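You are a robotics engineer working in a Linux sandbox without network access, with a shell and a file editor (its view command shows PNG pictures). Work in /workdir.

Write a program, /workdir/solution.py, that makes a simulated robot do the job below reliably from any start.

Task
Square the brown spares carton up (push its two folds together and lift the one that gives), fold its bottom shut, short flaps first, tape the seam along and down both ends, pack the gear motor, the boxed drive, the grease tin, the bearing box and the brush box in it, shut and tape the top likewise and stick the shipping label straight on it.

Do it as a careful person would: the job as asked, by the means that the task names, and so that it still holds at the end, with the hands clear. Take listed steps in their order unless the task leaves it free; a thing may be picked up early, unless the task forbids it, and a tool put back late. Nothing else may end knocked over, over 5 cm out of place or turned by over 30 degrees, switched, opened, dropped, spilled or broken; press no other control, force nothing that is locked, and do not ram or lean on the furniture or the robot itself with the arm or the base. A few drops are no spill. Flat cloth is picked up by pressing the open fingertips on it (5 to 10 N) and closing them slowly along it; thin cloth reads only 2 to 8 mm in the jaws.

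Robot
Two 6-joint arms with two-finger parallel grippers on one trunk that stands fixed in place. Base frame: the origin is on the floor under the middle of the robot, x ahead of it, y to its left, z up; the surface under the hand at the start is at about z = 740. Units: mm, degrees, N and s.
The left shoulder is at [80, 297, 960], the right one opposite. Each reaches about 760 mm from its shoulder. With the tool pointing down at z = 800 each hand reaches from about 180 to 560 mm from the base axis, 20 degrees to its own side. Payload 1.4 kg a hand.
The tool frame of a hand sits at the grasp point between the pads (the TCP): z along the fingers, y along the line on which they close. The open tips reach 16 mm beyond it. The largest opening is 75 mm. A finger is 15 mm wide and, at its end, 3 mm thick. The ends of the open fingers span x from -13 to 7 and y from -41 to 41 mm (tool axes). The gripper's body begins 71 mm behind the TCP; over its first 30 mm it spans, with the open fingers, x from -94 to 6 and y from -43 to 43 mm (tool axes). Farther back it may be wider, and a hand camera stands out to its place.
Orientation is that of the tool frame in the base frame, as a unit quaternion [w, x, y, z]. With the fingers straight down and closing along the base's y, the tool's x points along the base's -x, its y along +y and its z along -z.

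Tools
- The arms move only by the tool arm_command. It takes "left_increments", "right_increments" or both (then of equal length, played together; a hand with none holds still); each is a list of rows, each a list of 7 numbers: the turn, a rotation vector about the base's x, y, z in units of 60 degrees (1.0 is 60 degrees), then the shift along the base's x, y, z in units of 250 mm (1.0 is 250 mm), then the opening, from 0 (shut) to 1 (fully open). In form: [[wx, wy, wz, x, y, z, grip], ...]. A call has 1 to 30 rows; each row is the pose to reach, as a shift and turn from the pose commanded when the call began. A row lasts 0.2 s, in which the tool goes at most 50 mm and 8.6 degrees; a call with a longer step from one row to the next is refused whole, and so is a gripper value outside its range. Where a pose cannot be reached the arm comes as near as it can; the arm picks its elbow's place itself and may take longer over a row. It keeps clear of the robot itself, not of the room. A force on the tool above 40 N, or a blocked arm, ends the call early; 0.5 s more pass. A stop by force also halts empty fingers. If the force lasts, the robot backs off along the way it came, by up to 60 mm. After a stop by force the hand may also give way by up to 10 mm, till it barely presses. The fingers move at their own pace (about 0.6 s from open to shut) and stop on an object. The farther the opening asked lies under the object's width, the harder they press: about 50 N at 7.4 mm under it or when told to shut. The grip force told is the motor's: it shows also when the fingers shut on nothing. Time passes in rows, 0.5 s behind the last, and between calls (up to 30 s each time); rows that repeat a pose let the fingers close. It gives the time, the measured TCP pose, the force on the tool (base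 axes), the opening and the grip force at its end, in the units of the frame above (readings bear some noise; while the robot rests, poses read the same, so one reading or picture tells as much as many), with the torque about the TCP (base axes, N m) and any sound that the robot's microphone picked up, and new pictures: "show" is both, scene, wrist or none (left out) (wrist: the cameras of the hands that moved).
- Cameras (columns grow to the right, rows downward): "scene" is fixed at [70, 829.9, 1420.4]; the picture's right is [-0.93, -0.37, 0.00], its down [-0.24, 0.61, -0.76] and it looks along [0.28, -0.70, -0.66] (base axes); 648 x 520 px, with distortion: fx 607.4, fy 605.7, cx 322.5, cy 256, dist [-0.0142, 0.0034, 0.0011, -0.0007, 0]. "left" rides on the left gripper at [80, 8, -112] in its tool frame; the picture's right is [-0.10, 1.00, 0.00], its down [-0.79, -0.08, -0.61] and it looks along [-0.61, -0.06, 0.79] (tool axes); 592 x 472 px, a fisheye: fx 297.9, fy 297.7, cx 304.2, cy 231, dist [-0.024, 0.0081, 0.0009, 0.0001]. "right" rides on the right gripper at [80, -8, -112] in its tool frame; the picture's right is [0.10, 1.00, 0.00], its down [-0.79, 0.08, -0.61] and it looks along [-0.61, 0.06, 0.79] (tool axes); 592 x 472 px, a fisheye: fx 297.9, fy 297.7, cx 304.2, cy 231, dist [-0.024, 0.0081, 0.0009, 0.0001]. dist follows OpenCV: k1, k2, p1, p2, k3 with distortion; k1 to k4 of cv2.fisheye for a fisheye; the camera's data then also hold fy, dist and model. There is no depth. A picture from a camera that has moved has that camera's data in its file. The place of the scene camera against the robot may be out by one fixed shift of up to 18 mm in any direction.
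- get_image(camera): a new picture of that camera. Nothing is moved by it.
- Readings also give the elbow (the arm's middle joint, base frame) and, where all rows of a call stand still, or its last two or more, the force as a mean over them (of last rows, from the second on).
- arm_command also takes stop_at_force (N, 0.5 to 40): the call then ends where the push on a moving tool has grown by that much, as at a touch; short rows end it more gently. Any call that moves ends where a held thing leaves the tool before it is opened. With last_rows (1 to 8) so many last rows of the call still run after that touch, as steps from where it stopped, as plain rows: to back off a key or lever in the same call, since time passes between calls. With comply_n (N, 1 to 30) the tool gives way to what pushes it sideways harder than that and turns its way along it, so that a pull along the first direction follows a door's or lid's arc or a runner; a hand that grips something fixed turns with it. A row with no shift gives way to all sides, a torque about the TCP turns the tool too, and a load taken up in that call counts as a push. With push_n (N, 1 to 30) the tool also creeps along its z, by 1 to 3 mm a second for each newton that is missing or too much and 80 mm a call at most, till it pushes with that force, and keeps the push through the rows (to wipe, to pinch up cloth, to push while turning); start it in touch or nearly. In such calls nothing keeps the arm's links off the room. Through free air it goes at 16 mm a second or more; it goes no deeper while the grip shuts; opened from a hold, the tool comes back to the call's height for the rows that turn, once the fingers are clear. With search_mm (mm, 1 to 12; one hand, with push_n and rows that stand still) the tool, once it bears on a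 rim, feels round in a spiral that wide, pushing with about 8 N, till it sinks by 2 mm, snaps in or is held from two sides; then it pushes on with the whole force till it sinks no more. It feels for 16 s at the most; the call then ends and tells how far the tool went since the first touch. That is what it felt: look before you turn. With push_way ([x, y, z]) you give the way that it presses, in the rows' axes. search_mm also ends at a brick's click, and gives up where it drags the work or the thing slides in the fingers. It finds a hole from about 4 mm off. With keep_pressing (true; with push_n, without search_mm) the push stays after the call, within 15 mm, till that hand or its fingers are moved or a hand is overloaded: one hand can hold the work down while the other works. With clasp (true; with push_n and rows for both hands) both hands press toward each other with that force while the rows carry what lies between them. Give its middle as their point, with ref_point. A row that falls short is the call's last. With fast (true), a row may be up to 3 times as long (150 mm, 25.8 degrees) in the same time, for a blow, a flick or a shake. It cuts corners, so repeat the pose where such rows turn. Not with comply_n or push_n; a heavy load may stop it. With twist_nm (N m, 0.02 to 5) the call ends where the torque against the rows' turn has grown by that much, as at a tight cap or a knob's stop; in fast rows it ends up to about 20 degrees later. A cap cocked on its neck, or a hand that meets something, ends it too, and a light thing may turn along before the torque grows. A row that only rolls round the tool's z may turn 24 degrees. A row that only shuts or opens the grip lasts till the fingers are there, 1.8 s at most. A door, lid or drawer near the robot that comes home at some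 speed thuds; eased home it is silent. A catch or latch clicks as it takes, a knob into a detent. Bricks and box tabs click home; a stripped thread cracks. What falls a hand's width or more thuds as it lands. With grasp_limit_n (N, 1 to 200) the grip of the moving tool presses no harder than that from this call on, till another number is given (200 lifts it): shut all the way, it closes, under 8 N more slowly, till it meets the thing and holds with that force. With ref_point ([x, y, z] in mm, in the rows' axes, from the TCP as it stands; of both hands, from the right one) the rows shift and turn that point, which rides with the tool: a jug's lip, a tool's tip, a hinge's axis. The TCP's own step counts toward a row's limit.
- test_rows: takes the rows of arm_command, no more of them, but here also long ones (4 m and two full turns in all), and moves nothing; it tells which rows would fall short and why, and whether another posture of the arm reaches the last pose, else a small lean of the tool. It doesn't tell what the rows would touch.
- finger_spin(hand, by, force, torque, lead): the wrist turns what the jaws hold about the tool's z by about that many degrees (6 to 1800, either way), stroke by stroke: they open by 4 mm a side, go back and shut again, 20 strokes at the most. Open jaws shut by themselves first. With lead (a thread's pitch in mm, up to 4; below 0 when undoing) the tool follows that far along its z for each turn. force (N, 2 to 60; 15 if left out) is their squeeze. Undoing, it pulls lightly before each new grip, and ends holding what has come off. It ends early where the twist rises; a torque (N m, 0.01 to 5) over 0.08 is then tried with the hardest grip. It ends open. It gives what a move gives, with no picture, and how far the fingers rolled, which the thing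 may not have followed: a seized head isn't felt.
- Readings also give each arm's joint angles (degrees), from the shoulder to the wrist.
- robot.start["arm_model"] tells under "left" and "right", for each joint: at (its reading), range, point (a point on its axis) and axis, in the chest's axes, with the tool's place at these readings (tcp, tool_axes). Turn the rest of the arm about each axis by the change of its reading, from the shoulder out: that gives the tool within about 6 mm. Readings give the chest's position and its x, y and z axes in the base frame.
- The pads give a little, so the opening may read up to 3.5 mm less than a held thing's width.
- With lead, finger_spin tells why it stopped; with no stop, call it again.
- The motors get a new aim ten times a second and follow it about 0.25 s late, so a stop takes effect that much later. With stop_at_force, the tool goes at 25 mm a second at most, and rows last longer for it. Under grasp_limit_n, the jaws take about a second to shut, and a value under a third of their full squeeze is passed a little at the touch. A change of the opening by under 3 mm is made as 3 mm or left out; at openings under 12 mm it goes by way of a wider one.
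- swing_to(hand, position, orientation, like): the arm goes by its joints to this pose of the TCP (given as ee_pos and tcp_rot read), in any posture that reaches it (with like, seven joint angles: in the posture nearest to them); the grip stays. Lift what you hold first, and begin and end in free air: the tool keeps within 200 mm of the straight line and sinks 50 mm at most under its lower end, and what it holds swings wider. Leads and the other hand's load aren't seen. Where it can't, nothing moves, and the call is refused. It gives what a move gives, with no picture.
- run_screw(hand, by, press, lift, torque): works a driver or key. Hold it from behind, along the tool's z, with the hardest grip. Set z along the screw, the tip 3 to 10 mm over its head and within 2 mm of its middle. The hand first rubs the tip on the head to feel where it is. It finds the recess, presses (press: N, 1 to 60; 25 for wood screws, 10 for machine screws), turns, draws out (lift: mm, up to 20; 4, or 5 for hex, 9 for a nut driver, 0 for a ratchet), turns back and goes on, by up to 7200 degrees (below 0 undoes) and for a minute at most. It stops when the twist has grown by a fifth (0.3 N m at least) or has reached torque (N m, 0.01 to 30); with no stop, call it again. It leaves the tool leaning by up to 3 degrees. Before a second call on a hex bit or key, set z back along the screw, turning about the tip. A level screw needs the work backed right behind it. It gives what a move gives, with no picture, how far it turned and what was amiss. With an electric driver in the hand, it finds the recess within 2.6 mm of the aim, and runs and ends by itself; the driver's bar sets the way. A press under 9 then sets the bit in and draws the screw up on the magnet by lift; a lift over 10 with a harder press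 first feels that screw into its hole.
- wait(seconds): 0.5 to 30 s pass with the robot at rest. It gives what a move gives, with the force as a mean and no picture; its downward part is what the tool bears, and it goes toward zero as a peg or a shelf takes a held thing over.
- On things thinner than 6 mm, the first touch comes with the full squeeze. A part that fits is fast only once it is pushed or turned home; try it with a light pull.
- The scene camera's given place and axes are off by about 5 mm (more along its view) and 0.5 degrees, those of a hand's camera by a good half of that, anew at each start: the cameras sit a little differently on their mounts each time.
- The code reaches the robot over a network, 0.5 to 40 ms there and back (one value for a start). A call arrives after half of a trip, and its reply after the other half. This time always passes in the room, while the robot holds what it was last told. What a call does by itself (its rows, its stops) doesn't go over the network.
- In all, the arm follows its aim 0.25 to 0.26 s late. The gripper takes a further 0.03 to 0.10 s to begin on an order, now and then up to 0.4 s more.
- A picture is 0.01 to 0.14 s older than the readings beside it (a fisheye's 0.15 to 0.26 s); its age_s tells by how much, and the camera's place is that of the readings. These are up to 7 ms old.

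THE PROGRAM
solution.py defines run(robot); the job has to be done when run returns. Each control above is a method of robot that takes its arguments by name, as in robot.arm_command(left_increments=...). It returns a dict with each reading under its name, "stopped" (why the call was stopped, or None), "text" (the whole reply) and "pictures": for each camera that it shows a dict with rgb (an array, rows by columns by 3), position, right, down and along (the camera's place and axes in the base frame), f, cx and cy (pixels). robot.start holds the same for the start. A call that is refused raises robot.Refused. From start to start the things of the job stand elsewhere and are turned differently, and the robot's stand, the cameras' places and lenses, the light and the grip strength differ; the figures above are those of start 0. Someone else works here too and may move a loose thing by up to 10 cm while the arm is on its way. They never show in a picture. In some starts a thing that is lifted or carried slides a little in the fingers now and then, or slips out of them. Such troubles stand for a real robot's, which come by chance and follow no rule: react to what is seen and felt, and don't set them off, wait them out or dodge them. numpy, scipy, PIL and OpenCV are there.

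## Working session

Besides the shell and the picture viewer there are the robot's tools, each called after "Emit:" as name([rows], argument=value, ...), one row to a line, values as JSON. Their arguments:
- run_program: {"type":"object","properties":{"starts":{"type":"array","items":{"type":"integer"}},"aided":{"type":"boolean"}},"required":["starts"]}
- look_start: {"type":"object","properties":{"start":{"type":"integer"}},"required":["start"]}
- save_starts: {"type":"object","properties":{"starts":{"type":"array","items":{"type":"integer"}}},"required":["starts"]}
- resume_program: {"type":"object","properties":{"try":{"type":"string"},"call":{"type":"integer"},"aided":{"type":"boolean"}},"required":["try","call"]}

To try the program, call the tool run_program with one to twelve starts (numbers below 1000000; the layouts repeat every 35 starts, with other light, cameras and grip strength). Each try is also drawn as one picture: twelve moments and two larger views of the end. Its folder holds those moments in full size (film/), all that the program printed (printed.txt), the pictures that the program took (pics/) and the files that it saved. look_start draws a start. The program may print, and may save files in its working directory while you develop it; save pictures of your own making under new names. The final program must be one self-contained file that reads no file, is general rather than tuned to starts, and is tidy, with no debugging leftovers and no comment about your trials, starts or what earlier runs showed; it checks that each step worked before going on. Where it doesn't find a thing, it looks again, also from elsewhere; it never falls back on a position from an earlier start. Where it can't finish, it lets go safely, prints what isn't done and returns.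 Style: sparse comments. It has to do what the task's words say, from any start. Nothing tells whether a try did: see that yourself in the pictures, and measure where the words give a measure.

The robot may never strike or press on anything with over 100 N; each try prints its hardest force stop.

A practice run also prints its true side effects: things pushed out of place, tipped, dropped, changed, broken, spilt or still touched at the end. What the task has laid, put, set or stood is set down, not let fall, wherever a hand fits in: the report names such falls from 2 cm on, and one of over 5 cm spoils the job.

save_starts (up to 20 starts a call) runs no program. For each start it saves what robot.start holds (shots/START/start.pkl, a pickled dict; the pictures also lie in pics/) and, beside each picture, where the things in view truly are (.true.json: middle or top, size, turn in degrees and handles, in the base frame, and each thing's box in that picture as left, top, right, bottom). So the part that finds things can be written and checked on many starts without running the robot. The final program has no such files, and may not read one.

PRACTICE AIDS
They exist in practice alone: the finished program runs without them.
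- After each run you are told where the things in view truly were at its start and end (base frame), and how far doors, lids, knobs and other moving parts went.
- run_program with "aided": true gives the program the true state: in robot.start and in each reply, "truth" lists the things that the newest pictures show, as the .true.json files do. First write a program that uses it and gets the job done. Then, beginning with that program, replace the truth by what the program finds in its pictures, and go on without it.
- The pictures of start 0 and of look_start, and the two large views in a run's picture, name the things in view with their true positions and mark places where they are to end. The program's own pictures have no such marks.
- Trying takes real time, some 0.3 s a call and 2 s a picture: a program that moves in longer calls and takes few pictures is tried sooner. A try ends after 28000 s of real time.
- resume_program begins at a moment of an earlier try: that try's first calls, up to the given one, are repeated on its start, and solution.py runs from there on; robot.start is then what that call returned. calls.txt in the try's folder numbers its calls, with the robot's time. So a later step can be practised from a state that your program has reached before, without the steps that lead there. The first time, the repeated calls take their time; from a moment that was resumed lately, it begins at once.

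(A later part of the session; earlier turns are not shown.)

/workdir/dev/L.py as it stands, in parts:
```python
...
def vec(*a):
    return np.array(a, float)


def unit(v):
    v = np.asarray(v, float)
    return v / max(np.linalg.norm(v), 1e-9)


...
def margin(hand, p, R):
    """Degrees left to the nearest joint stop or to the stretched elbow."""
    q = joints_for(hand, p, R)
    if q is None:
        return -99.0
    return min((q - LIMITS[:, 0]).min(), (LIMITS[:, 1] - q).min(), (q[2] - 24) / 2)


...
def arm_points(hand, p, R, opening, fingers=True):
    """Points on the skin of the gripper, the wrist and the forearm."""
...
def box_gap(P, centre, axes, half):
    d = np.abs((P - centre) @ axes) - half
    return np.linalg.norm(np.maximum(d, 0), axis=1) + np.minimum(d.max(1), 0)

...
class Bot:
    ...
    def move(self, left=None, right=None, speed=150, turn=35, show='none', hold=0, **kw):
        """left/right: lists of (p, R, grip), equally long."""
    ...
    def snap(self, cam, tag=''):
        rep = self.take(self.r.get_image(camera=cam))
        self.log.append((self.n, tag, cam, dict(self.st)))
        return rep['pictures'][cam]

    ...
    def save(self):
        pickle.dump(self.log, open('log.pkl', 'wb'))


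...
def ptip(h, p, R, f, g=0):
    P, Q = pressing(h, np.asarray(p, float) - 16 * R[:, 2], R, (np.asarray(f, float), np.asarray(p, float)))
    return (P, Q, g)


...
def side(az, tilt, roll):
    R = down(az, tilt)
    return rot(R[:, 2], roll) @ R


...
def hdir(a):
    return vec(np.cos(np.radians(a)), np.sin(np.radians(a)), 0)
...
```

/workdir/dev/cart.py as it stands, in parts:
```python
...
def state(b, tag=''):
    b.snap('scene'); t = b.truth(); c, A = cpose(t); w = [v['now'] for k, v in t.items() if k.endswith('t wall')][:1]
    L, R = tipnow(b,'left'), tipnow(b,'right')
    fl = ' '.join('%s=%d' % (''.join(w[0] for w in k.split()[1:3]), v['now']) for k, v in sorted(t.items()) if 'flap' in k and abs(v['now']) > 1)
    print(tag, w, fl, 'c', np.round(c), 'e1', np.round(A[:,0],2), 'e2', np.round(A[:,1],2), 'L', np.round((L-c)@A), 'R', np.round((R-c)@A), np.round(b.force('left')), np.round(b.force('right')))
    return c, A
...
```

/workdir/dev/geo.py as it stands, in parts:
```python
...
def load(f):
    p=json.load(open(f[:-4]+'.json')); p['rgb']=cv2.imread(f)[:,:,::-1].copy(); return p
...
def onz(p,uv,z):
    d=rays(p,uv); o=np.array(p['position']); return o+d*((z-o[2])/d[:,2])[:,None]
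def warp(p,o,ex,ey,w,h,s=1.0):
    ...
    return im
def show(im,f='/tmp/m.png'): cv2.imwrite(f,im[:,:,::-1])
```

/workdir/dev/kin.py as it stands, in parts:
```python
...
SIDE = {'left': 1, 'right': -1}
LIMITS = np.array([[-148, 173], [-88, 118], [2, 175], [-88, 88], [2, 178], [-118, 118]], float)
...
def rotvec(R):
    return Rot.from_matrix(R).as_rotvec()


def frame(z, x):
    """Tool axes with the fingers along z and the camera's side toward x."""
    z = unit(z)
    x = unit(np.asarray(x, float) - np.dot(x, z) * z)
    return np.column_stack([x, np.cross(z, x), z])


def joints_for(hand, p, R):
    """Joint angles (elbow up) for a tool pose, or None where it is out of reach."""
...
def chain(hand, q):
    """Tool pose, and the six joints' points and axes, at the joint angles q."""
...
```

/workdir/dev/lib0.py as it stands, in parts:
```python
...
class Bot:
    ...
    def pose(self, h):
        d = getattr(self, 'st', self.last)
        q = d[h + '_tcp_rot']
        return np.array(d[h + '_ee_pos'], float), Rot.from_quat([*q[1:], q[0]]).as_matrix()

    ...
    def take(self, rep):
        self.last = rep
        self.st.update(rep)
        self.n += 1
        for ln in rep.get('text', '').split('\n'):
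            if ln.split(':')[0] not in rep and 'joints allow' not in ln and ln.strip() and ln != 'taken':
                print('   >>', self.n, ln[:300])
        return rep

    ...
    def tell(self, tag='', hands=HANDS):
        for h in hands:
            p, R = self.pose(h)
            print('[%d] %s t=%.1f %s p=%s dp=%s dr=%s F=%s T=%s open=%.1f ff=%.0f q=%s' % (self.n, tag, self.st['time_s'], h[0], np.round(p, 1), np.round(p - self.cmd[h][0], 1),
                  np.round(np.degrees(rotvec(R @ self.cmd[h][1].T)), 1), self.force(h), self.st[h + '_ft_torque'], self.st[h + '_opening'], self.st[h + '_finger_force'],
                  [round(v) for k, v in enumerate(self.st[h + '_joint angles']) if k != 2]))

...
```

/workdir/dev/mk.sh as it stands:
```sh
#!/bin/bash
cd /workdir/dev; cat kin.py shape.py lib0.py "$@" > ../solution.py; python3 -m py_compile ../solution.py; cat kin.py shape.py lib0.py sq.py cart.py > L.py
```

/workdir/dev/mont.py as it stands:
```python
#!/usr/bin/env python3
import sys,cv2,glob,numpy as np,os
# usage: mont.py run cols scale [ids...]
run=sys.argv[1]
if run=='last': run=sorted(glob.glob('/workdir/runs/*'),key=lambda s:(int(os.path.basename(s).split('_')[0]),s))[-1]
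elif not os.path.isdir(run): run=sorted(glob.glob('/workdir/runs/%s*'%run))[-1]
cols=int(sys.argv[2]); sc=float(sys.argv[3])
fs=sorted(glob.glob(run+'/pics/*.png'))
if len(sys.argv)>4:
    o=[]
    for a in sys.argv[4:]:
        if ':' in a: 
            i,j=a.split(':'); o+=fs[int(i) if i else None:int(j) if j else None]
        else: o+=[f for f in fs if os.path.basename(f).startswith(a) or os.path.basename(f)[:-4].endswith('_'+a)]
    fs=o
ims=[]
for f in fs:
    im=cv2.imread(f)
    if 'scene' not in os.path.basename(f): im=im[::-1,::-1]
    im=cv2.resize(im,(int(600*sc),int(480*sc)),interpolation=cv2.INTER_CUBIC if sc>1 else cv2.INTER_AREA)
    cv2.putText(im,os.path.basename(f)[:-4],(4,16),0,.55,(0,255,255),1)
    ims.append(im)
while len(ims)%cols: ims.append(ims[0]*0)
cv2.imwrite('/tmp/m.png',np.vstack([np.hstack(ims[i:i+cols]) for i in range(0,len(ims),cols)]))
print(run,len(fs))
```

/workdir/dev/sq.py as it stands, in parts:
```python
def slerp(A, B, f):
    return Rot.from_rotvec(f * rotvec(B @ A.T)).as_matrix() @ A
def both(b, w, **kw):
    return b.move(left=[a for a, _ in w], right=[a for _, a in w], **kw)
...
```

```bash
cd /workdir/dev
cat geo.py | head -40; cat > top.py <<'EOF'
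import sys,pickle,cv2,numpy as np
from geo import *
ims=[]
for n in map(int,sys.argv[1:]):
    st=pickle.load(open('/workdir/shots/%d/start.pkl'%n,'rb')); c=st['pictures']['scene']
    xs,ys=np.meshgrid(np.arange(900,-50,-3.),np.arange(700,-700,-3.),indexing='ij')
    P=np.stack([xs,ys,0*xs+740],-1).reshape(-1,3)
    R=np.array([c['right'],c['down'],c['along']]); q=(P-np.array(c['position']))@R.T
    u=(c['f']*q[:,0]/q[:,2]+c['cx']).reshape(xs.shape); v=(c['f']*q[:,1]/q[:,2]+c['cy']).reshape(xs.shape)
    im=cv2.remap(np.ascontiguousarray(c['rgb'][...,::-1]),u.astype('f'),v.astype('f'),1)
    for x in (200,300,400,500,600): cv2.line(im,(0,(900-x)//3),(12,(900-x)//3),(0,255,255)); cv2.drawMarker(im,(233,(900-x)//3),(0,255,255),0,6)
    cv2.putText(im,str(n),(4,16),0,.6,(0,255,255),2); ims.append(im)
cv2.imwrite('/tmp/m.png',np.vstack([np.hstack(ims[i:i+3]) for i in range(0,len(ims),3)]))
EOF
python3 top.py 22 26 8 2 7 19 31 28 1
```

```text
import json,cv2,numpy as np,glob,os
from camerr import proj
def load(f):
    p=json.load(open(f[:-4]+'.json')); p['rgb']=cv2.imread(f)[:,:,::-1].copy(); return p
def rays(p,uv):
    uv=np.asarray(uv,float).reshape(-1,2); R=np.array([p['right'],p['down'],p['along']]).T
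    x=(uv[:,0]-p['cx'])/p['f']; y=(uv[:,1]-p['cy'])/p['fy']; k=p['dist']
    if p['model']=='fisheye':
        td=np.hypot(x,y); th=td.copy()
        for _ in range(8): th=td/(1+k[0]*th**2+k[1]*th**4+k[2]*th**6+k[3]*th**8)
        s=np.sin(th)/np.maximum(td,1e-9); d=np.c_[x*s,y*s,np.cos(th)]
    else:
        u=cv2.undistortPoints(uv.reshape(-1,1,2),np.array([[p['f'],0,p['cx']],[0,p['fy'],p['cy']],[0,0,1]]),np.array(k,float)).reshape(-1,2); d=np.c_[u,np.ones(len(u))]
    return d@R.T
def onz(p,uv,z):
    d=rays(p,uv); o=np.array(p['position']); return o+d*((z-o[2])/d[:,2])[:,None]
def warp(p,o,ex,ey,w,h,s=1.0):
    u,v=np.meshgrid(np.arange(int(w*s))/s,np.arange(int(h*s))/s)
    P=np.asarray(o,float)+u.reshape(-1,1)*np.asarray(ex,float)+v.reshape(-1,1)*np.asarray(ey,float)
    m=proj(p,P).reshape(*u.shape,2).astype(np.float32)
    return cv2.remap(p['rgb'],m[...,0],m[...,1],cv2.INTER_CUBIC)
def top(p,z=740,x=(150,1100),y=(-700,700),s=1.0,grid=100):
    im=warp(p,(x[1],y[1],z),(0,-1,0),(-1,0,0),y[1]-y[0],x[1]-x[0],s).copy()
    if grid:
        for X in range(-(-x[0]//grid)*grid,x[1],grid):
            for Y in range(-(-y[0]//grid)*grid,y[1],grid):
                c=(int((y[1]-Y)*s),int((x[1]-X)*s)); cv2.drawMarker(im,c,(255,0,255),0,6)
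            cv2.putText(im,str(X),(0,int((x[1]-X)*s)),0,.45,(255,255,0),1)
        for Y in range(-(-y[0]//grid)*grid,y[1],grid): cv2.putText(im,str(Y),(int((y[1]-Y)*s)-10,12),0,.45,(255,255,0),1)
    return im
def show(im,f='/tmp/m.png'): cv2.imwrite(f,im[:,:,::-1])
```

View /tmp/m.png

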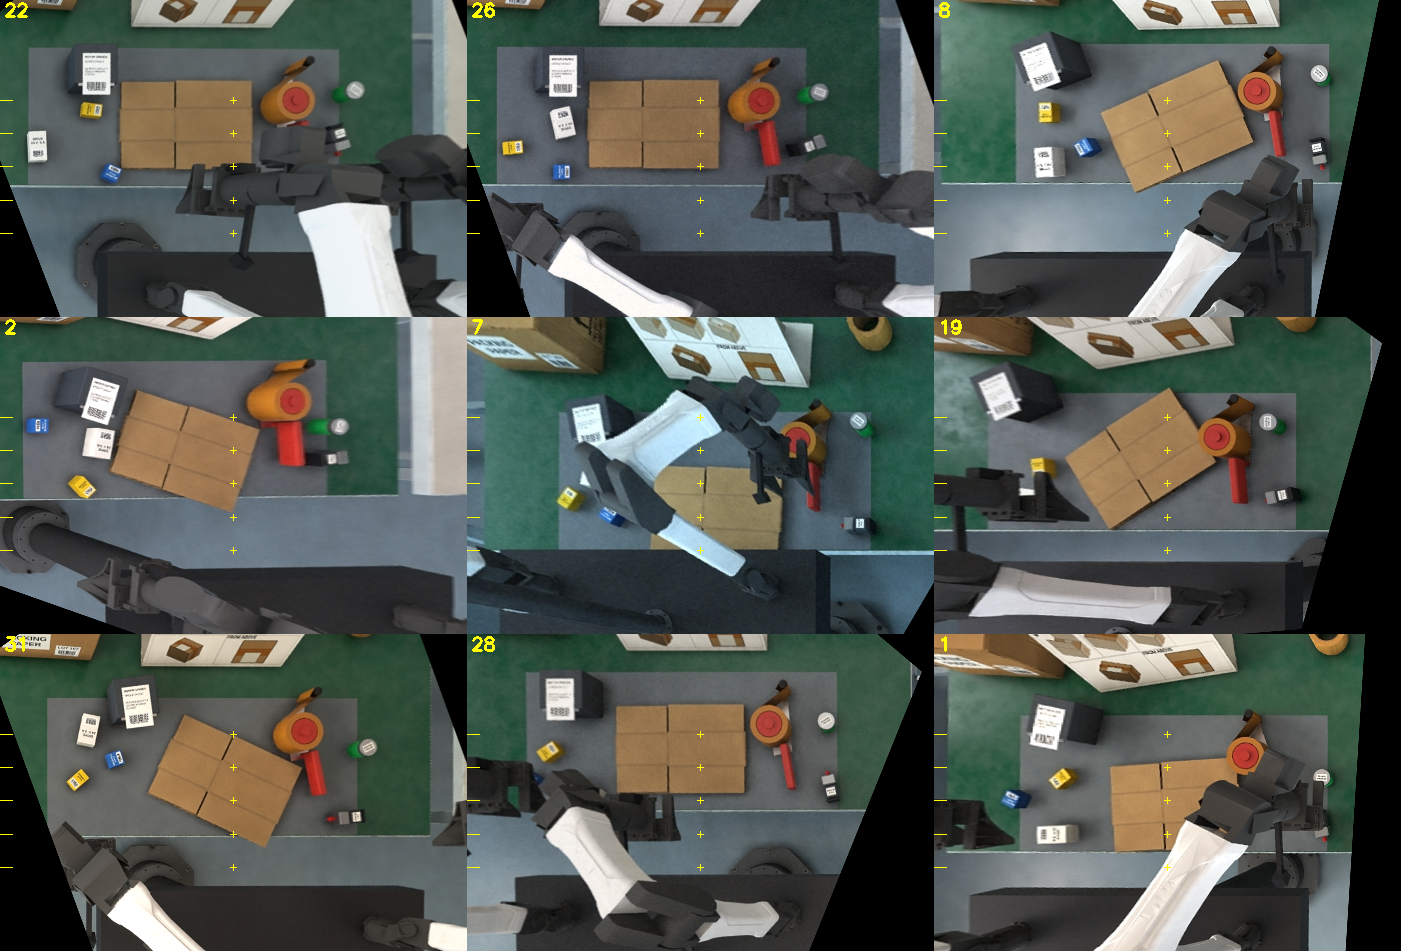

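```bash
cd /workdir/dev; cat >> cart.py <<'EOF'
def flap_axes(c, u, H, name):
    """Hinge middle, inward direction and half length of an upper flap: 'u+', 'u-' are short, 'v+', 'v-' long."""
    v = np.cross(Z, u); s = 1 if name[1] == '+' else -1
    if name[0] == 'u':
        return vec(c[0], c[1], H - 3.8) + s*116.7*u, -s*u, 78
    return vec(c[0], c[1], H) + s*81.7*v, -s*v, 113
def on_flap(c, u, H, name, ang, d, along=0, off=2):
    p, n, _ = flap_axes(c, u, H, name); a = np.radians(ang)
    t = np.sin(a)*n + np.cos(a)*Z; out = -np.cos(a)*n + np.sin(a)*Z
    return p + d*t + off*out + along*(np.cross(Z, u) if name[0] == 'u' else u), out
def panels(c, u, H, ang):
    out = []
    for k in ('u+', 'u-', 'v+', 'v-'):
        p, n, L = flap_axes(c, u, H, k); w = np.cross(Z, n)
        out.append(((p + vec(p[0], p[1], 740))/2, np.column_stack([n, w, Z]), vec(1.8, L + 4, (p[2] - 740)/2)))
        m, o = on_flap(c, u, H, k, ang.get(k, 0), 40, 0, 0)
        out.append((m, np.column_stack([o, w, np.cross(o, w)]), vec(1.8, L, 40)))
    return out
EOF
./mk.sh cart.py; cat > s3.py <<'EOF'
from L import *
import itertools
def clear(h,p,R,op,boxes,skip=-14):
    P=arm_points(h,p,R,op); loc=(P-p)@R; keep=loc[:,2]<skip; P=P[keep]; w=np.clip((16-loc[keep,2])/60,.3,1)
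    return min((box_gap(P,*b)/w).min() for b in boxes)
def search(h,steps,op=0,n=5,azs=range(-180,180,30),leans=(0,15,30,45,60),rolls=range(-180,180,30)):
    out=[]
    for az,lean,roll in itertools.product(azs,leans,rolls):
        if lean==0 and az: continue
        R=side(az,lean,roll); m=min(margin(h,t-16*R[:,2],R) for t,_ in steps)
        if m<3: continue
        g=min(clear(h,t-16*R[:,2],R,op,B) for t,B in steps)
        out.append((round(min(m,g)),az,lean,roll,round(m),round(g)))
    return sorted(out,reverse=True)[:n]
if __name__=='__main__':
  c=vec(376,6,0); u=hdir(29); H=921.5
  for h,k in(('right','u-'),('left','u+'),('right','u+')):
    for angs in ((0,30,60),(60,90,135)):
        print(h,k,angs,search(h,[(on_flap(c,u,H,k,a,55 if a<100 else 45)[0],panels(c,u,H,{k:a})) for a in angs]))
  for h,k in(('right','v-'),('left','v+')):
    print(h,k,search(h,[(on_flap(c,u,H,k,a,55)[0],panels(c,u,H,{k:a,'u+':90,'u-':90})) for a in (0,30,60,90)]))
EOF
time python3 s3.py
```

```text
right u- (0, 30, 60) [(32, 30, 60, 0, 32, 38), (31, 30, 45, 0, 48, 31), (26, 30, 45, -30, 48, 26), (25, 30, 45, 30, 44, 25), (23, 60, 60, -60, 23, 27)]
right u- (60, 90, 135) [(20, 60, 15, 30, 28, 20), (20, 30, 15, 0, 28, 20), (19, 0, 15, -30, 21, 19), (16, 90, 15, 30, 22, 16), (15, 90, 15, 60, 22, 15)]
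left u+ (0, 30, 60) [(13, 0, 15, 120, 13, 14), (13, 0, 15, -60, 13, 13), (12, 30, 45, -180, 12, 17), (12, 0, 30, 90, 24, 12), (12, 0, 30, 60, 21, 12)]
left u+ (60, 90, 135) [(15, 0, 15, -30, 18, 15), (15, -60, 15, 60, 23, 15), (14, -90, 15, 30, 14, 16), (11, 30, 15, -180, 11, 27), (9, 0, 30, 150, 10, 9)]
right u+ (0, 30, 60) [(12, 60, 30, -60, 15, 12), (11, 60, 30, -90, 13, 11), (11, 0, 30, 60, 11, 12), (10, 30, 30, 60, 14, 10), (9, 0, 45, 60, 19, 9)]
right u+ (60, 90, 135) [(9, 60, 30, 30, 20, 9), (8, 0, 30, -30, 12, 8), (6, 30, 30, 0, 21, 6), (1, 30, 30, 30, 24, 1), (1, 30, 30, -30, 22, 1)]
right v- [(23, 90, 45, 90, 28, 23), (23, 90, 45, 30, 28, 23), (20, 90, 60, 0, 31, 20), (20, 90, 45, 60, 27, 20), (20, 90, 30, 120, 20, 20)]
left v+ [(31, -60, 45, 0, 47, 31), (27, -60, 45, 30, 49, 27), (27, -60, 45, -30, 47, 27), (26, -60, 45, -90, 48, 26), (24, -60, 45, 60, 42, 24)]
real	0m5.859s
user	0m5.982s
sys	0m0.060s
```

```bash
cd /workdir/dev; tail -2 ../runs/030_start5/calls.txt; cat > e12.py <<'EOF'
def run(robot):
    b = Bot(robot)
    c, A = state(b); u = -unit(A[:,0]*[1,1,0]); H = 921.5
    def short(a, d=55, off=2, f=2):
        out = []
        k = np.clip((a - 30) / 60, 0, 1)
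        for h, n, R in (('left', 'u+', slerp(side(0,30,60), side(-60,15,60), k)), ('right', 'u-', slerp(side(30,45,0), side(30,15,0), k))):
            p, o = on_flap(c, u, H, n, a, d, 0, off)
            out.append(ptip(h, p, R, -f*o))
        return tuple(out)
    up = lambda w, dz: tuple((p + dz*Z, R, g) for p, R, g in w)
    w = short(0, 55, 30, 0)
    b.move(left=[(vec(400,280,1030), w[0][1], 0), up(w, 50)[0]], right=[(vec(230,-130,1000), w[1][1], 0)])
    both(b, [w, short(0, 55, 5, 0)], speed=80); state(b, 'ready')
    both(b, [short(a) for a in (10, 20, 30, 45)], speed=60); state(b, '45')
    both(b, [short(a, 50) for a in (60, 75, 90)], speed=60); state(b, '90')
    both(b, [short(a, 45) for a in (105, 120, 135)], speed=60, hold=3); state(b, '135')
    both(b, [short(90, 45), up(short(90, 45), 100)], speed=80); c, A = state(b, 'rel')
    def long(a, d=55, off=2, f=3):
        out = []
        for h, n, R in (('left', 'v+', side(-60,45,0)), ('right', 'v-', side(90,45,60))):
            p, o = on_flap(c, u, H, n, a, d, 0, off)
            out.append(ptip(h, p, R, -f*o))
        return tuple(out)
    w = long(0, 55, 30, 0)
    both(b, [up(w, 60), w, long(0, 55, 5, 0)]); state(b, 'ready')
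    both(b, [long(a) for a in (10, 20, 30, 45)], speed=60); state(b, '45')
    both(b, [long(a) for a in (60, 75, 90)], speed=60, hold=3); state(b, '90')
    both(b, [long(90, 55, 2, 7)], speed=60, hold=3); state(b, '90')
    both(b, [long(70, 55, 2, 0), long(45, 55, 10, 0), long(20, 55, 20, 0)], speed=60); state(b, 'rel')
    b.save()
EOF
./mk.sh sq.py cart.py e12.py
```

```text
51 107.5 s arm_command
52 107.5 s get_image
```

Emit:
resume_program(try="030_start5", call=52, aided=true)

```text
start 5: the program ran to its end; ended at 135 s after 22 calls; force stops 0; side effects: none; picture: runs/031_start5/film.png
truly, at the start (base frame, mm): brown spares carton middle [385.0, 80.0, 742.0], turned -90.0 degrees; gear motor middle [311.0, -405.0, 760.0], turned -94.0 degrees; brown spares carton inside top [340.0, 80.0, 823.0], turned -90.0 degrees; boxed drive middle [587.0, 87.0, 756.0], turned -173.0 degrees; grease tin middle [374.0, -472.0, 760.0], turned 178.0 degrees; bearing box middle [252.0, 440.0, 754.0], turned -60.0 degrees; brush box middle [502.0, 400.0, 751.0], turned -91.0 degrees; shipping label middle [505.0, 295.0, 815.0], turned -90.0 degrees; label feeder middle [531.0, 295.0, 777.0], turned -90.0 degrees; brown spares carton left wall middle [385.0, 115.0, 748.0], turned to 2.0 degrees (shut 90.0, open 0.0); red tape gun middle [409.0, -296.0, 769.0], turned 10.0 degrees; brown spares carton left bottom flap middle [298.0, 115.0, 748.0], turned to 0.0 degrees (shut 90.0, open 0.0); brown spares carton left top flap middle [472.0, 115.0, 748.0], turned to 0.0 degrees (shut 90.0, open 0.0); brown spares carton front bottom flap middle [294.0, 80.0, 742.0], turned to 0.0 degrees (shut 90.0, open 0.0); brown spares carton front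 top flap middle [476.0, 80.0, 742.0], turned to 0.0 degrees (shut 90.0, open 0.0); brown spares carton right bottom flap middle [298.0, -115.0, 745.0], turned to -0.0 degrees (shut 90.0, open 0.0)
truly, at the end (base frame, mm): brown spares carton middle [282.0, -20.0, 871.0], turned -149.0 degrees; brown spares carton inside top [324.0, -90.0, 916.0], turned -149.0 degrees; boxed drive middle [587.0, 87.0, 756.0], turned -173.0 degrees; grease tin middle [374.0, -472.0, 760.0], turned 178.0 degrees; bearing box middle [252.0, 440.0, 754.0], turned -60.0 degrees; brush box middle [502.0, 400.0, 751.0], turned -91.0 degrees; shipping label middle [505.0, 295.0, 815.0], turned -90.0 degrees; brown spares carton back bottom flap middle [329.0, -177.0, 963.0], turned to -1.0 degrees (shut 90.0, open 0.0); brown spares carton front bottom flap middle [282.0, -20.0, 963.0], turned to 1.1 degrees (shut 90.0, open 0.0); brown spares carton right bottom flap middle [203.0, -158.0, 959.0], turned to -2.0 degrees (shut 90.0, open 0.0); brown spares carton left bottom flap middle [405.0, -39.0, 959.0], turned to 1.4 degrees (shut 90.0, open 0.0); brown spares carton back wall middle [328.0, -176.0, 871.0], turned to 104.7 degrees (shut 90.0, open 0.0); brown spares carton right wall middle [204.0, -157.0, 871.0], turned to 75.3 degrees (shut 90.0, open 0.0); brown spares carton left wall middle [406.0, -39.0, 871.0], turned to 75.3 degrees (shut 90.0, open 0.0); brown spares carton front top flap middle [282.0, -20.0, 780.0], turned to 1.1 degrees (shut 90.0, open 0.0); brown spares carton back top flap middle [328.0, -176.0, 780.0], turned to 1.4 degrees (shut 90.0, open 0.0)
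truly, parts that move: brown spares carton left wall turns from 90 (shut) to 0 (open) degrees: 2 at the start, 2 to 90.9 on the way, 75.3 at the end; brown spares carton left bottom flap turns from 90 (shut) to 0 (open) degrees: 0 at the start, -1.9 to 3 on the way, 1.4 at the end; brown spares carton left top flap turns from 90 (shut) to 0 (open) degrees: 0 at the start, 0 to 0 on the way, 0 at the end; brown spares carton front bottom flap turns from 90 (shut) to 0 (open) degrees: 0 at the start, 0 to 1.2 on the way, 1.1 at the end; brown spares carton front top flap turns from 90 (shut) to 0 (open) degrees: 0 at the start, 0 to 1.1 on the way, 1.1 at the end; brown spares carton right bottom flap turns from 90 (shut) to 0 (open) degrees: -0 at the start, -15.1 to -0 on the way, -2 at the end; brown spares carton right wall turns from 90 (shut) to 0 (open) degrees: 90.7 at the start, 75.3 to 90.9 on the way, 75.3 at the end; brown spares carton right top flap turns from 90 (shut) to 0 (open) degrees: -0 at the start, -0 to -0 on the way, -0 at the end
 [88.8] bb=-1 fb=1 c [376.   6. 871.] e1 [-0.87 -0.48  0.  ] e2 [-0. -0. -1.] L [ -94.  -27. -285.] R [  24. -139.   84.] [1. 0. 0.] [-2. -0. -2.]
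ready [87.8] fb=1 lb=2 rb=-1 c [342. -12. 890.] e1 [-0.89 -0.42 -0.18] e2 [ 0.17  0.08 -0.98] L [-176.  -53.  -11.] R [ 68. -99.   6.] [ 1.  1. -1.] [-1. -1. -0.]
45 [88.9] fb=1 lb=1 rb=-1 c [303. -42. 871.] e1 [-0.9  -0.43 -0.  ] e2 [-0.  0. -1.] L [-158.  -79.  -19.] R [-11. -89.  -7.] [-2.  3. -1.] [-1.  0. -1.]
90 [79.3] fb=1 lb=3 rb=-1 c [289. -46. 871.] e1 [-0.93 -0.37  0.  ] e2 [-0.    0.01 -1.  ] L [-169.  -73.  -18.] R [-28. -76.  -7.] [ 3. -2.  3.] [-0. -0. -0.]
135 [79.2] fb=1 lb=-1 rb=-15 c [289. -47. 871.] e1 [-0.93 -0.37  0.  ] e2 [-0.    0.01 -1.  ] L [-195.  -62.  -14.] R [ -4. -62. -12.] [ 0. -0.  7.] [-0.  2. 13.]
rel [75.4] fb=1 lb=1 rb=-2 c [282. -45. 871.] e1 [-0.92 -0.38  0.  ] e2 [-0.01  0.02 -1.  ] L [-177. -163.  -27.] R [ -29. -177.   -4.] [-3.  3. -3.] [-1. -2. -2.]
ready [75.4] fb=1 lb=1 rb=-2 c [285. -46. 871.] e1 [-0.93 -0.37 -0.02] e2 [ 0.02  0.   -1.  ] L [  11. -125.  -92.] R [  -9. -140.   88.] [0. 1. 0.] [ 1. -1.  2.]
45 [75.4] fb=1 lb=1 rb=-2 c [295. -65. 882.] e1 [-0.93 -0.37 -0.  ] e2 [-0.05  0.14 -0.99] L [ 10. -86. -83.] R [   6. -110.    3.] [0. 1. 1.] [1. 1. 1.]
90 [75.3] fb=1 ft=1 lb=1 rb=-2 c [307. -97. 871.] e1 [-0.91 -0.42 -0.02] e2 [ 0.02  0.   -1.  ] L [   4.  -59. -100.] R [  3. -83. -25.] [-0.  0.  1.] [ 1. -2.  4.]
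90 [75.3] fb=1 ft=1 lb=1 rb=-2 c [307. -97. 871.] e1 [-0.91 -0.42 -0.02] e2 [ 0.02  0.   -1.  ] L [   7.  -39. -119.] R [  9. -73. -22.] [-0. -0.  0.] [0. 0. 5.]
rel [75.3] fb=1 ft=1 lb=1 rb=-2 c [307. -97. 871.] e1 [-0.91 -0.42 -0.02] e2 [ 0.02  0.   -1.  ] L [   4. -130. -138.] R [  -4. -141.   23.] [ 0. -2. -0.] [-1.  2. -1.]
```

```bash
cd /workdir/dev; cat > plan.py <<'EOF'


def link_box(a, b, r):
    return (a + b) / 2, frame(b - a, X if abs(unit(b - a)[0]) < .9 else Y), vec(r, r, np.linalg.norm(b - a) / 2 + r / 2)


def arm_boxes(hand, p, R, opening):
    out = [(p + R @ vec(*c), R, vec(*h)) for c, h in (((-10, 0, -6), (17, opening / 2 + 12, 22)), ((-44, 0, -56), (51, max(43, opening / 2 + 25), 30)),
                                                     ((-44, 0, -140), (30, 30, 56)), ((46, 0, -124), (62, 24, 18)))]
    q = joints_for(hand, p, R)
    if q is not None:
        _, _, at, axes = chain(hand, q)
        up = axes[4] * -SIDE[hand]
        out += [link_box(at[4] + 15 * up, at[4] - 74 * up, 34), link_box(at[2], at[3], 36), link_box(at[1], at[2], 38)]
    return out


def least_gap(P, boxes):
    if not boxes:
        return 999.0
    C, A, H = (np.array(v) for v in zip(*boxes))
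    d = np.abs((P[None] - C[:, None]) @ A) - H[:, None]
    return float((np.linalg.norm(np.maximum(d, 0), axis=2) + np.minimum(d.max(2), 0)).min())


def route(hand, q0, q1, gap_at, want=22.0):
    """Joint waypoints from q0 to q1 that keep clear of everything, or None."""
    rng = np.random.default_rng(0)
    g0, g1 = gap_at(q0), gap_at(q1)
    weight = vec(7, 7, 6, 4, 3, 2)
    far = lambda a, b: np.linalg.norm((a - b) * weight, axis=-1)

    def free(a, b):
        n, s = far(a, b), 0.0
        while True:
            q = a + (b - a) * min(1, s / max(n, 1e-6))
            need = min(want, g0 - 2 + .1 * far(q, q0), g1 - 2 + .1 * far(q, q1))
            g = gap_at(q)
            if g < need:
                return False
            if s >= n:
                return True
            s += max(8, (g - need) * .7)

    if free(q0, q1):
        return [q0, q1]
    lo = np.maximum(np.minimum(q0, q1) - vec(30, 45, 40, 45, 35, 30), LIMITS[:, 0] + vec(5, 5, 28, 5, 10, 5))
    hi = np.minimum(np.maximum(q0, q1) + vec(30, 15, 30, 45, 35, 30), LIMITS[:, 1] - vec(5, 5, 8, 5, 10, 5))
    trees = [[(q0, None)], [(q1, None)]]
    for k in range(1500):
        a, b = trees[k % 2], trees[1 - k % 2]
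        aim = rng.uniform(lo, hi)
        i = int(np.argmin(far(np.array([n[0] for n in a]), aim)))
        q = a[i][0] + (aim - a[i][0]) * min(1, rng.uniform(40, 220) / far(aim, a[i][0]))
        if not free(a[i][0], q):
            continue
        a.append((q, i))
        j = int(np.argmin(far(np.array([n[0] for n in b]), q)))
        if free(q, b[j][0]):
            halves = []
            for tree, n in ((a, len(a) - 1), (b, j)):
                halves.append([])
                while n is not None:
                    halves[-1].append(tree[n][0])
                    n = tree[n][1]
            way = halves[k % 2][::-1] + halves[1 - k % 2]
            way = [p + (r - p) * f for p, r in zip(way, way[1:]) for f in (0, .33, .67)] + [q1]
            for _ in range(40):
                i, j = sorted(rng.integers(0, len(way), 2))
                if j > i + 1 and free(way[i], way[j]):
                    way = way[:i + 1] + way[j:]
            return way
    return None


POSTS = [(vec(60, 300 * s, 850), np.eye(3), vec(50, 50, 115)) for s in (1, -1)] + [(vec(-60, 0, 1100), np.eye(3), vec(60, 50, 400))]


def travel(b, hand, p, R, g, boxes, load=None, speed=200, want=22.0):
    other = 'right' if hand == 'left' else 'left'
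    boxes = list(boxes) + POSTS + arm_boxes(other, *b.pose(other), b.st[other + '_opening']) + [(vec(400, 0, 640), np.eye(3), vec(900, 1200, 100))]
    op = 75 * max(g, b.grip[hand])
    def gap_at(q):
        P, Q = chain(hand, q)[:2]
        pts = arm_points(hand, P, Q, op)
        return least_gap(pts if load is None else np.vstack([pts, load @ Q.T + P]), boxes)
    q0, q1 = joints_for(hand, *b.cmd[hand]), joints_for(hand, p, R)
    t0 = time.time(); way = route(hand, q0, q1, gap_at, want)
    if way is None or min(gap_at(q0), gap_at(q1)) < 5 or time.time() - t0 > 3:
        print('!! route', hand, way and len(way), round(gap_at(q0)), round(gap_at(q1)), round(time.time() - t0, 1))
    pts = []
    for a, c in zip(way, way[1:]):
        (p0, R0), (p1, R1) = chain(hand, a)[:2], chain(hand, c)[:2]
        n = int(max(np.abs(a - c).max() / 7.5, np.linalg.norm(p1 - p0) / (speed * .18), np.degrees(np.linalg.norm(rotvec(R1 @ R0.T))) / 7.5)) + 1
        pts += [(*chain(hand, a + (c - a) * k / n)[:2], g) for k in range(1, n + 1)]
    return b.move(**{hand: pts}, speed=speed * 1.2, turn=42)
EOF
sed -i 's/cat kin.py shape.py lib0.py/cat kin.py shape.py lib0.py plan.py/g' mk.sh
python3 - <<'EOF'
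s=open('/workdir/dev/e12.py').read()
s=s.replace('''    b.move(left=[(vec(400,280,1030), w[0][1], 0), up(w, 50)[0]], right=[(vec(230,-130,1000), w[1][1], 0)])
    both(b, [w, short(0, 55, 5, 0)], speed=80); state(b, 'ready')''','''    B = panels(c, u, H, {})
    travel(b, 'right', *w[1], B); travel(b, 'left', *w[0], B)
    both(b, [short(0, 55, 5, 0)], speed=80); state(b, 'ready')''')
s=s.replace('''    both(b, [up(w, 60), w, long(0, 55, 5, 0)]); state(b, 'ready')''','''    B = panels(c, u, H, {'u+': 70, 'u-': 70})
    travel(b, 'right', *w[1], B); travel(b, 'left', *w[0], B)
    both(b, [long(0, 55, 5, 0)], speed=80); state(b, 'ready')''')
open('/workdir/dev/e12.py','w').write(s)
EOF
./mk.sh sq.py cart.py e12.py
cat > dry.py <<'EOF'
# dry run of solution.py with an ideal robot: dry.py RUN (starts from the last logged state of that run)
import sys,pickle,json,glob,numpy as np,importlib.util
from scipy.spatial.transform import Rotation as Rot
if len(sys.argv)>1:
    st=dict(pickle.load(open(glob.glob('/workdir/runs/%s*/log.pkl'%sys.argv[1])[0],'rb'))[int(sys.argv[2]) if len(sys.argv)>2 else -1][3])
else:
    st=pickle.load(open('/workdir/shots/5/start.pkl','rb')); st['truth']=json.load(open('/workdir/shots/5/pics/000_scene.true.json'))['things']
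class R:
    Refused=RuntimeError
    def __init__(s):
        s.start=dict(st); s.s=dict(s.start); s.s['text']=''; s.s['stopped']=None; s.s['pictures']=dict(scene=0,left=0,right=0)
    def arm_command(s,**k):
        for h in('left','right'):
            r=k.get(h+'_increments')
            if r:
                A=np.vstack([np.zeros(7),r]); assert len(r)<=30
                assert np.linalg.norm(np.diff(A[:,3:6],axis=0),axis=1).max()*250<=50
                r=r[-1]; q=s.s[h+'_tcp_rot']; Q=(Rot.from_rotvec(np.radians(60)*np.array(r[:3]))*Rot.from_quat([*q[1:],q[0]])).as_quat()
                s.s[h+'_tcp_rot']=[Q[3],*Q[:3]]; s.s[h+'_ee_pos']=list(np.array(s.s[h+'_ee_pos'])+250*np.array(r[3:6])); s.s[h+'_opening']=75*r[6]; n=len(A)
        s.s['time_s']+=n*.2+.3
        return dict(s.s)
    def get_image(s,camera): return dict(s.s)
    def wait(s,seconds): return dict(s.s)
sp=importlib.util.spec_from_file_location('sol','/workdir/solution.py'); m=importlib.util.module_from_spec(sp); sp.loader.exec_module(m)
import os; os.chdir('/tmp'); m.run(R())
EOF
time python3 dry.py 030 2>&1 | grep -E "!!|Error|line"
```

```text
!! route left 3 79 1 0.5
!! route right 5 -18 25 0.8
real	0m3.618s
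user	0m3.640s
sys	0m0.089s
```

Emit:
resume_program(try="030_start5", call=52, aided=true)

```text
start 5: the program ran to its end; ended at 144 s after 25 calls; force stops 0; side effects: none; picture: runs/032_start5/film.png
truly, at the start (base frame, mm): brown spares carton middle [385.0, 80.0, 742.0], turned -90.0 degrees; gear motor middle [311.0, -405.0, 760.0], turned -94.0 degrees; brown spares carton inside top [340.0, 80.0, 823.0], turned -90.0 degrees; boxed drive middle [587.0, 87.0, 756.0], turned -173.0 degrees; grease tin middle [374.0, -472.0, 760.0], turned 178.0 degrees; bearing box middle [252.0, 440.0, 754.0], turned -60.0 degrees; brush box middle [502.0, 400.0, 751.0], turned -91.0 degrees; shipping label middle [505.0, 295.0, 815.0], turned -90.0 degrees; label feeder middle [531.0, 295.0, 777.0], turned -90.0 degrees; brown spares carton left wall middle [385.0, 115.0, 748.0], turned to 2.0 degrees (shut 90.0, open 0.0); red tape gun middle [409.0, -296.0, 769.0], turned 10.0 degrees; brown spares carton left bottom flap middle [298.0, 115.0, 748.0], turned to 0.0 degrees (shut 90.0, open 0.0); brown spares carton left top flap middle [472.0, 115.0, 748.0], turned to 0.0 degrees (shut 90.0, open 0.0); brown spares carton front bottom flap middle [294.0, 80.0, 742.0], turned to 0.0 degrees (shut 90.0, open 0.0); brown spares carton front top flap middle [476.0, 80.0, 742.0], turned to 0.0 degrees (shut 90.0, open 0.0); brown spares carton right bottom flap middle [298.0, -115.0, 745.0], turned to -0.0 degrees (shut 90.0, open 0.0)
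truly, at the end (base frame, mm): brown spares carton middle [418.0, 46.0, 871.0], turned -150.0 degrees; brown spares carton inside top [458.0, -25.0, 916.0], turned -150.0 degrees; boxed drive middle [587.0, 87.0, 756.0], turned -173.0 degrees; grease tin middle [374.0, -472.0, 760.0], turned 178.0 degrees; bearing box middle [252.0, 440.0, 754.0], turned -60.0 degrees; brush box middle [502.0, 400.0, 751.0], turned -91.0 degrees; shipping label middle [505.0, 295.0, 815.0], turned -90.0 degrees; brown spares carton back bottom flap middle [488.0, -102.0, 963.0], turned to 0.6 degrees (shut 90.0, open 0.0); brown spares carton front bottom flap middle [418.0, 45.0, 963.0], turned to 0.5 degrees (shut 90.0, open 0.0); brown spares carton right bottom flap middle [354.0, -84.0, 959.0], turned to 5.2 degrees (shut 90.0, open 0.0); brown spares carton left bottom flap middle [538.0, 21.0, 954.0], turned to 27.8 degrees (shut 90.0, open 0.0); brown spares carton back wall middle [488.0, -102.0, 871.0], turned to 94.1 degrees (shut 90.0, open 0.0); brown spares carton right wall middle [351.0, -86.0, 871.0], turned to 85.9 degrees (shut 90.0, open 0.0); brown spares carton left wall middle [555.0, 29.0, 871.0], turned to 85.9 degrees (shut 90.0, open 0.0); brown spares carton front top flap middle [417.0, 47.0, 780.0], turned to -1.4 degrees (shut 90.0, open 0.0); brown spares carton back top flap middle [488.0, -101.0, 780.0], turned to 1.4 degrees (shut 90.0, open 0.0)
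truly, parts that move: brown spares carton left wall turns from 90 (shut) to 0 (open) degrees: 2 at the start, 2 to 88.9 on the way, 85.9 at the end; brown spares carton left bottom flap turns from 90 (shut) to 0 (open) degrees: 0 at the start, 0 to 56 on the way, 27.8 at the end; brown spares carton left top flap turns from 90 (shut) to 0 (open) degrees: 0 at the start, 0 to 0 on the way, 0 at the end; brown spares carton front bottom flap turns from 90 (shut) to 0 (open) degrees: 0 at the start, -1.5 to 1.1 on the way, 0.5 at the end; brown spares carton front top flap turns from 90 (shut) to 0 (open) degrees: 0 at the start, -1.4 to 1.5 on the way, -1.4 at the end; brown spares carton right bottom flap turns from 90 (shut) to 0 (open) degrees: -0 at the start, -0 to 16.7 on the way, 5.2 at the end; brown spares carton back bottom flap turns from 90 (shut) to 0 (open) degrees: -1.2 at the start, -1.2 to 1.4 on the way, 0.6 at the end; brown spares carton back wall turns from 90 (shut) to 0 (open) degrees: 91.2 at the start, 91.1 to 94.4 on the way, 94.1 at the end
 [88.8] bb=-1 fb=1 c [376.   6. 871.] e1 [-0.87 -0.48  0.  ] e2 [-0. -0. -1.] L [ -94.  -27. -285.] R [  24. -139.   84.] [1. 0. 0.] [-2. -0. -2.]
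!! route left 3 79 1 0.5
ready [88.9] bb=-1 fb=1 lb=3 rb=1 c [369.   2. 871.] e1 [-0.87 -0.49  0.  ] e2 [ 0. -0. -1.] L [-136. -106.    2.] R [ 118. -102.   -1.] [ 5. -2.  2.] [-1. -1. -1.]
45 [87.0] bb=-1 lb=39 rb=10 c [387.  11. 871.] e1 [-0.85 -0.52  0.  ] e2 [ 0. -0. -1.] L [-82. -93.   2.] R [114. -76.  -1.] [ 3.  3. -0.] [-4. -4.  1.]
90 [86.2] bb=-1 fb=-1 lb=53 rb=16 c [390.  11. 871.] e1 [-0.86 -0.51  0.  ] e2 [ 0. -0. -1.] L [-74. -83.   1.] R [112. -70.  -2.] [-0.  3.  3.] [-6. -3.  2.]
135 [86.2] bb=-1 fb=-1 lb=56 rb=16 c [393.  12. 871.] e1 [-0.86 -0.51  0.  ] e2 [ 0. -0. -1.] L [-92. -66.  12.] R [119. -50.  -4.] [1. 1. 5.] [-3. -1.  4.]
rel [85.6] bb=-1 fb=-1 lb=27 rb=5 c [404.  22. 871.] e1 [-0.85 -0.52  0.  ] e2 [ 0. -0. -1.] L [ -40. -164.   -3.] R [ 111. -176.   -4.] [-4.  3. -2.] [-0. -2. -1.]
!! route right 5 -23 25 0.5
ready [85.6] bb=-1 fb=-1 lb=27 rb=5 c [404.  22. 871.] e1 [-0.85 -0.52 -0.  ] e2 [ 0. -0. -1.] L [  -2. -124.  -89.] R [   6. -135.   89.] [-2.  2. -0.] [ 1. -0.  0.]
45 [85.7] bb=1 lb=27 rb=5 c [440. -13. 871.] e1 [-0.88 -0.48  0.  ] e2 [ 0. -0. -1.] L [  14. -128.  -84.] R [  23. -115.   -7.] [0. 2. 3.] [-3. -2. -1.]
90 [85.9] bb=1 ft=-1 lb=27 rb=5 c [454. -28. 871.] e1 [-0.88 -0.47 -0.  ] e2 [ 0.  0. -1.] L [  25.  -59. -106.] R [ 28. -74. -33.] [-0.  0.  2.] [1. 0. 0.]
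90 [85.9] ft=-1 lb=27 rb=5 c [454. -29. 871.] e1 [-0.88 -0.47 -0.  ] e2 [ 0. -0. -1.] L [  33.  -40. -124.] R [ 33. -57. -29.] [-0. -0. -1.] [ 0. -0.  0.]
rel [85.9] bt=1 ft=-1 lb=27 rb=5 c [453. -28. 871.] e1 [-0.89 -0.46 -0.  ] e2 [-0.  0. -1.] L [  21. -129. -148.] R [  22. -142.   16.] [ 2. -2.  1.] [-0.  1. -1.]
```

```bash
cd /workdir/dev; python3 - <<'EOF'
import pickle
L=pickle.load(open('../runs/032_start5/log.pkl','rb'))
for n,tag,cam,st in L[3:5]: print(n, st['text'][:600], [k for k in st]); print()
EOF
grep -rn "joints allow" ../runs/*/printed.txt | head -3 | cut -c1-400; python3 mont.py last 3 .8 1:7
```

```text
9 taken ['stopped', 'text', 'time_s', 'left_ee_pos', 'left_tcp_rot', 'left_contact_force', 'left_ft_torque', 'left_opening', 'left_finger_force', 'left_joint angles', 'left_elbow', 'right_ee_pos', 'right_tcp_rot', 'right_contact_force', 'right_ft_torque', 'right_opening', 'right_finger_force', 'right_joint angles', 'right_elbow', 'chest position', 'chest axes', 'taken', 'truth', 'pictures', 'arm_model', "right joints allow a turn about the tool's z of", "left joints allow a turn about the tool's z of", 'right hand out of reach, approached as far as the arm can']

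11 taken ['stopped', 'text', 'time_s', 'left_ee_pos', 'left_tcp_rot', 'left_contact_force', 'left_ft_torque', 'left_opening', 'left_finger_force', 'left_joint angles', 'left_elbow', 'right_ee_pos', 'right_tcp_rot', 'right_contact_force', 'right_ft_torque', 'right_opening', 'right_finger_force', 'right_joint angles', 'right_elbow', 'chest position', 'chest axes', 'taken', 'truth', 'pictures', 'arm_model', "right joints allow a turn about the tool's z of", "left joints allow a turn about the tool's z of", 'right hand out of reach, approached as far as the arm can', 'left_mean force', 'right_mean force']

../runs/004_start20/printed.txt:22:left joints allow a turn about the tool's z of: [130.0, -110.0]
../runs/004_start20/printed.txt:23:right joints allow a turn about the tool's z of: [120.0, -120.0]
/workdir/runs/032_start5 6
```

View /tmp/m.png

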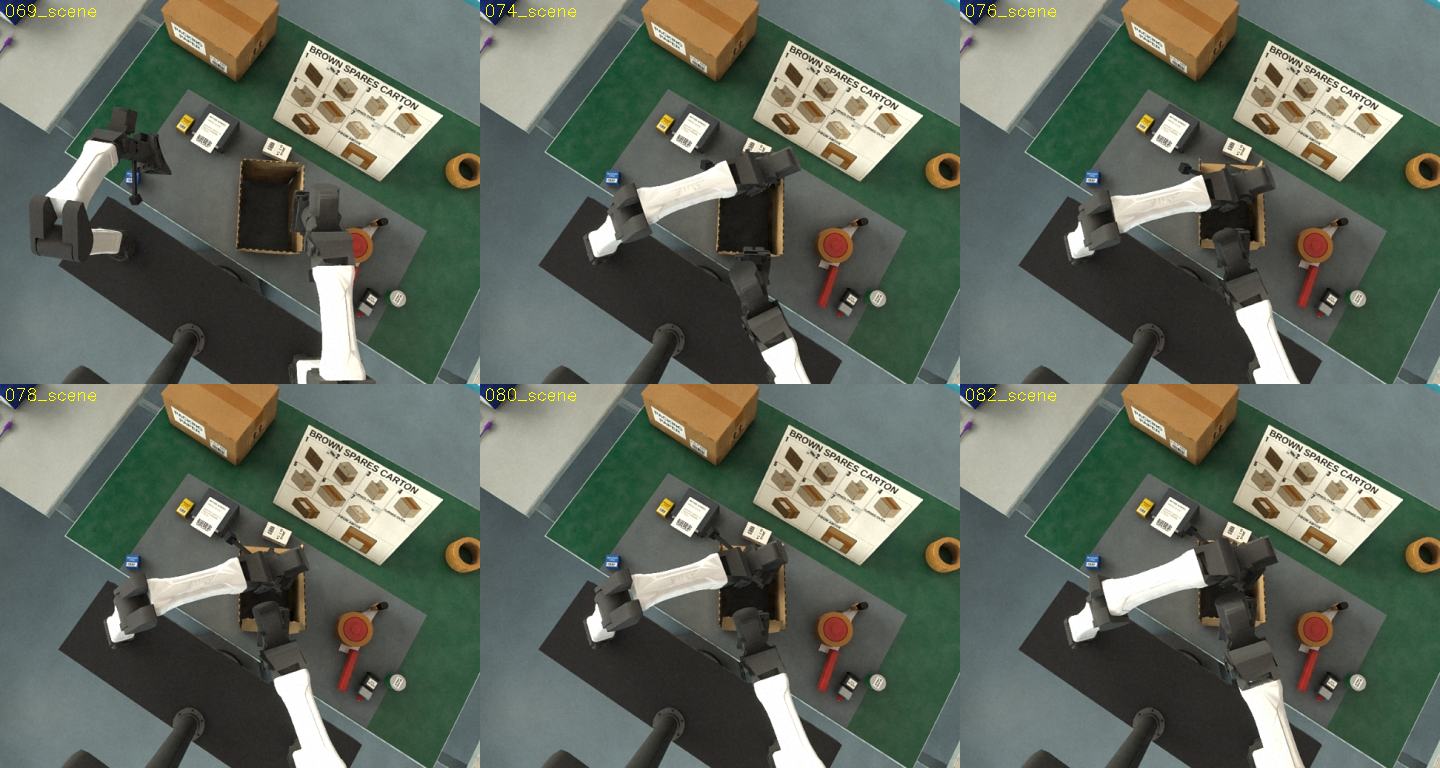

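```bash
cd /workdir/dev; python3 - <<'EOF'
s=open('lib0.py').read()
s=s.replace('''            if ln.split(':')[0] not in rep and''','''            if (ln.split(':')[0] not in rep or ' hand ' in ln.split(':')[0] or 'sound' in ln) and''')
open('lib0.py','w').write(s)
s=open('e12.py').read()
i=s.index("    both(b, [short(90, 45), up")
s=s[:i]+"    b.tell(); b.save()\n"
s=s.replace("state(b, '45')","state(b, '45'); b.tell()").replace("state(b, '90')","state(b, '90'); b.tell()")
open('e13.py','w').write(s)
EOF
./mk.sh sq.py cart.py e13.py;  python3 - <<'EOF'
import pickle
L=pickle.load(open('/workdir/runs/030_start5/log.pkl','rb'))
for n,tag,cam,st in L: print(n,tag,[(k,v) for k,v in st.items() if ' hand ' in k])
L=pickle.load(open('/workdir/runs/032_start5/log.pkl','rb'))
for n,tag,cam,st in L: print(n,tag,[(k,v) for k,v in st.items() if ' hand ' in k])
EOF
```

```text
1  []
5  []
7  []
9  []
11  []
13  []
15  []
18  []
1  []
5  []
7  []
9  [('right hand out of reach, approached as far as the arm can', 'row 4 (row 4: the arm would meet the other arm; short by 6.0 mm and 4.0 degrees)')]
11  [('right hand out of reach, approached as far as the arm can', 'row 4 (row 4: the arm would meet the other arm; short by 6.0 mm and 4.0 degrees)')]
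13  [('right hand out of reach, approached as far as the arm can', 'row 4 (row 4: the arm would meet the other arm; short by 6.0 mm and 4.0 degrees)')]
17  [('right hand out of reach, approached as far as the arm can', 'row 4 (row 4: the arm would meet the other arm; short by 6.0 mm and 4.0 degrees)')]
19  [('right hand out of reach, approached as far as the arm can', 'row 4 (row 4: the arm would meet the other arm; short by 6.0 mm and 4.0 degrees)')]
21  [('right hand out of reach, approached as far as the arm can', 'row 4 (row 4: the arm would meet the other arm; short by 6.0 mm and 4.0 degrees)')]
23  [('right hand out of reach, approached as far as the arm can', 'row 4 (row 4: the arm would meet the other arm; short by 6.0 mm and 4.0 degrees)')]
25  [('right hand out of reach, approached as far as the arm can', 'row 4 (row 4: the arm would meet the other arm; short by 6.0 mm and 4.0 degrees)')]
```

```bash
cd /workdir/dev; python3 - <<'EOF'
from L import *
L=pickle.load(open('/workdir/runs/032_start5/log.pkl','rb'))
def pose(st,h):
    q=st[h+'_tcp_rot']; return np.array(st[h+'_ee_pos']),Rot.from_quat([*q[1:],q[0]]).as_matrix()
from scipy.spatial import cKDTree
for n,tag,cam,st in L[1:6]:
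    (pl,Rl),(pr,Rr)=pose(st,'left'),pose(st,'right')
    A,B=arm_points('left',pl,Rl,0),arm_points('right',pr,Rr,0)
    d,j=cKDTree(B).query(A); i=d.argmin()
    print(n,tag,round(d[i]),np.round((A[i]-pl)@Rl),np.round((B[j[i]]-pr)@Rr), np.round(st['left_joint angles']), np.round(st['right_joint angles']))
EOF
```

```text
5  127 [ -30.  -39. -175.] [-90.  -0. -53.] [ 37.  34.   0.  62.  60. 108. -27.] [ 58. -20.   0. 128.  30. 109.  20.]
7  52 [ -46.  -25. -219.] [-129.   13. -139.] [ 41.  28.   0.  74.  54. 106. -36.] [ 52.  -5.   0. 117.  38. 102.  18.]
9  24 [-94. -43. -86.] [-90. -24. -53.] [ 40.  26.   0.  78.  53.  97. -56.] [ 51.   1.   0. 110.  44. 100.  18.]
11  51 [-94. -43. -86.] [-90. -24. -53.] [ 38.  27.   0.  81.  45.  96. -58.] [ 51.  -1.   0. 118.  36. 100.  18.]
13  14 [-94. -43. -86.] [-86. -22. -46.] [ 40.  33.   0.  47.  82.  93. -56.] [ 50.   2.   0.  86.  62. 100.  18.]
```

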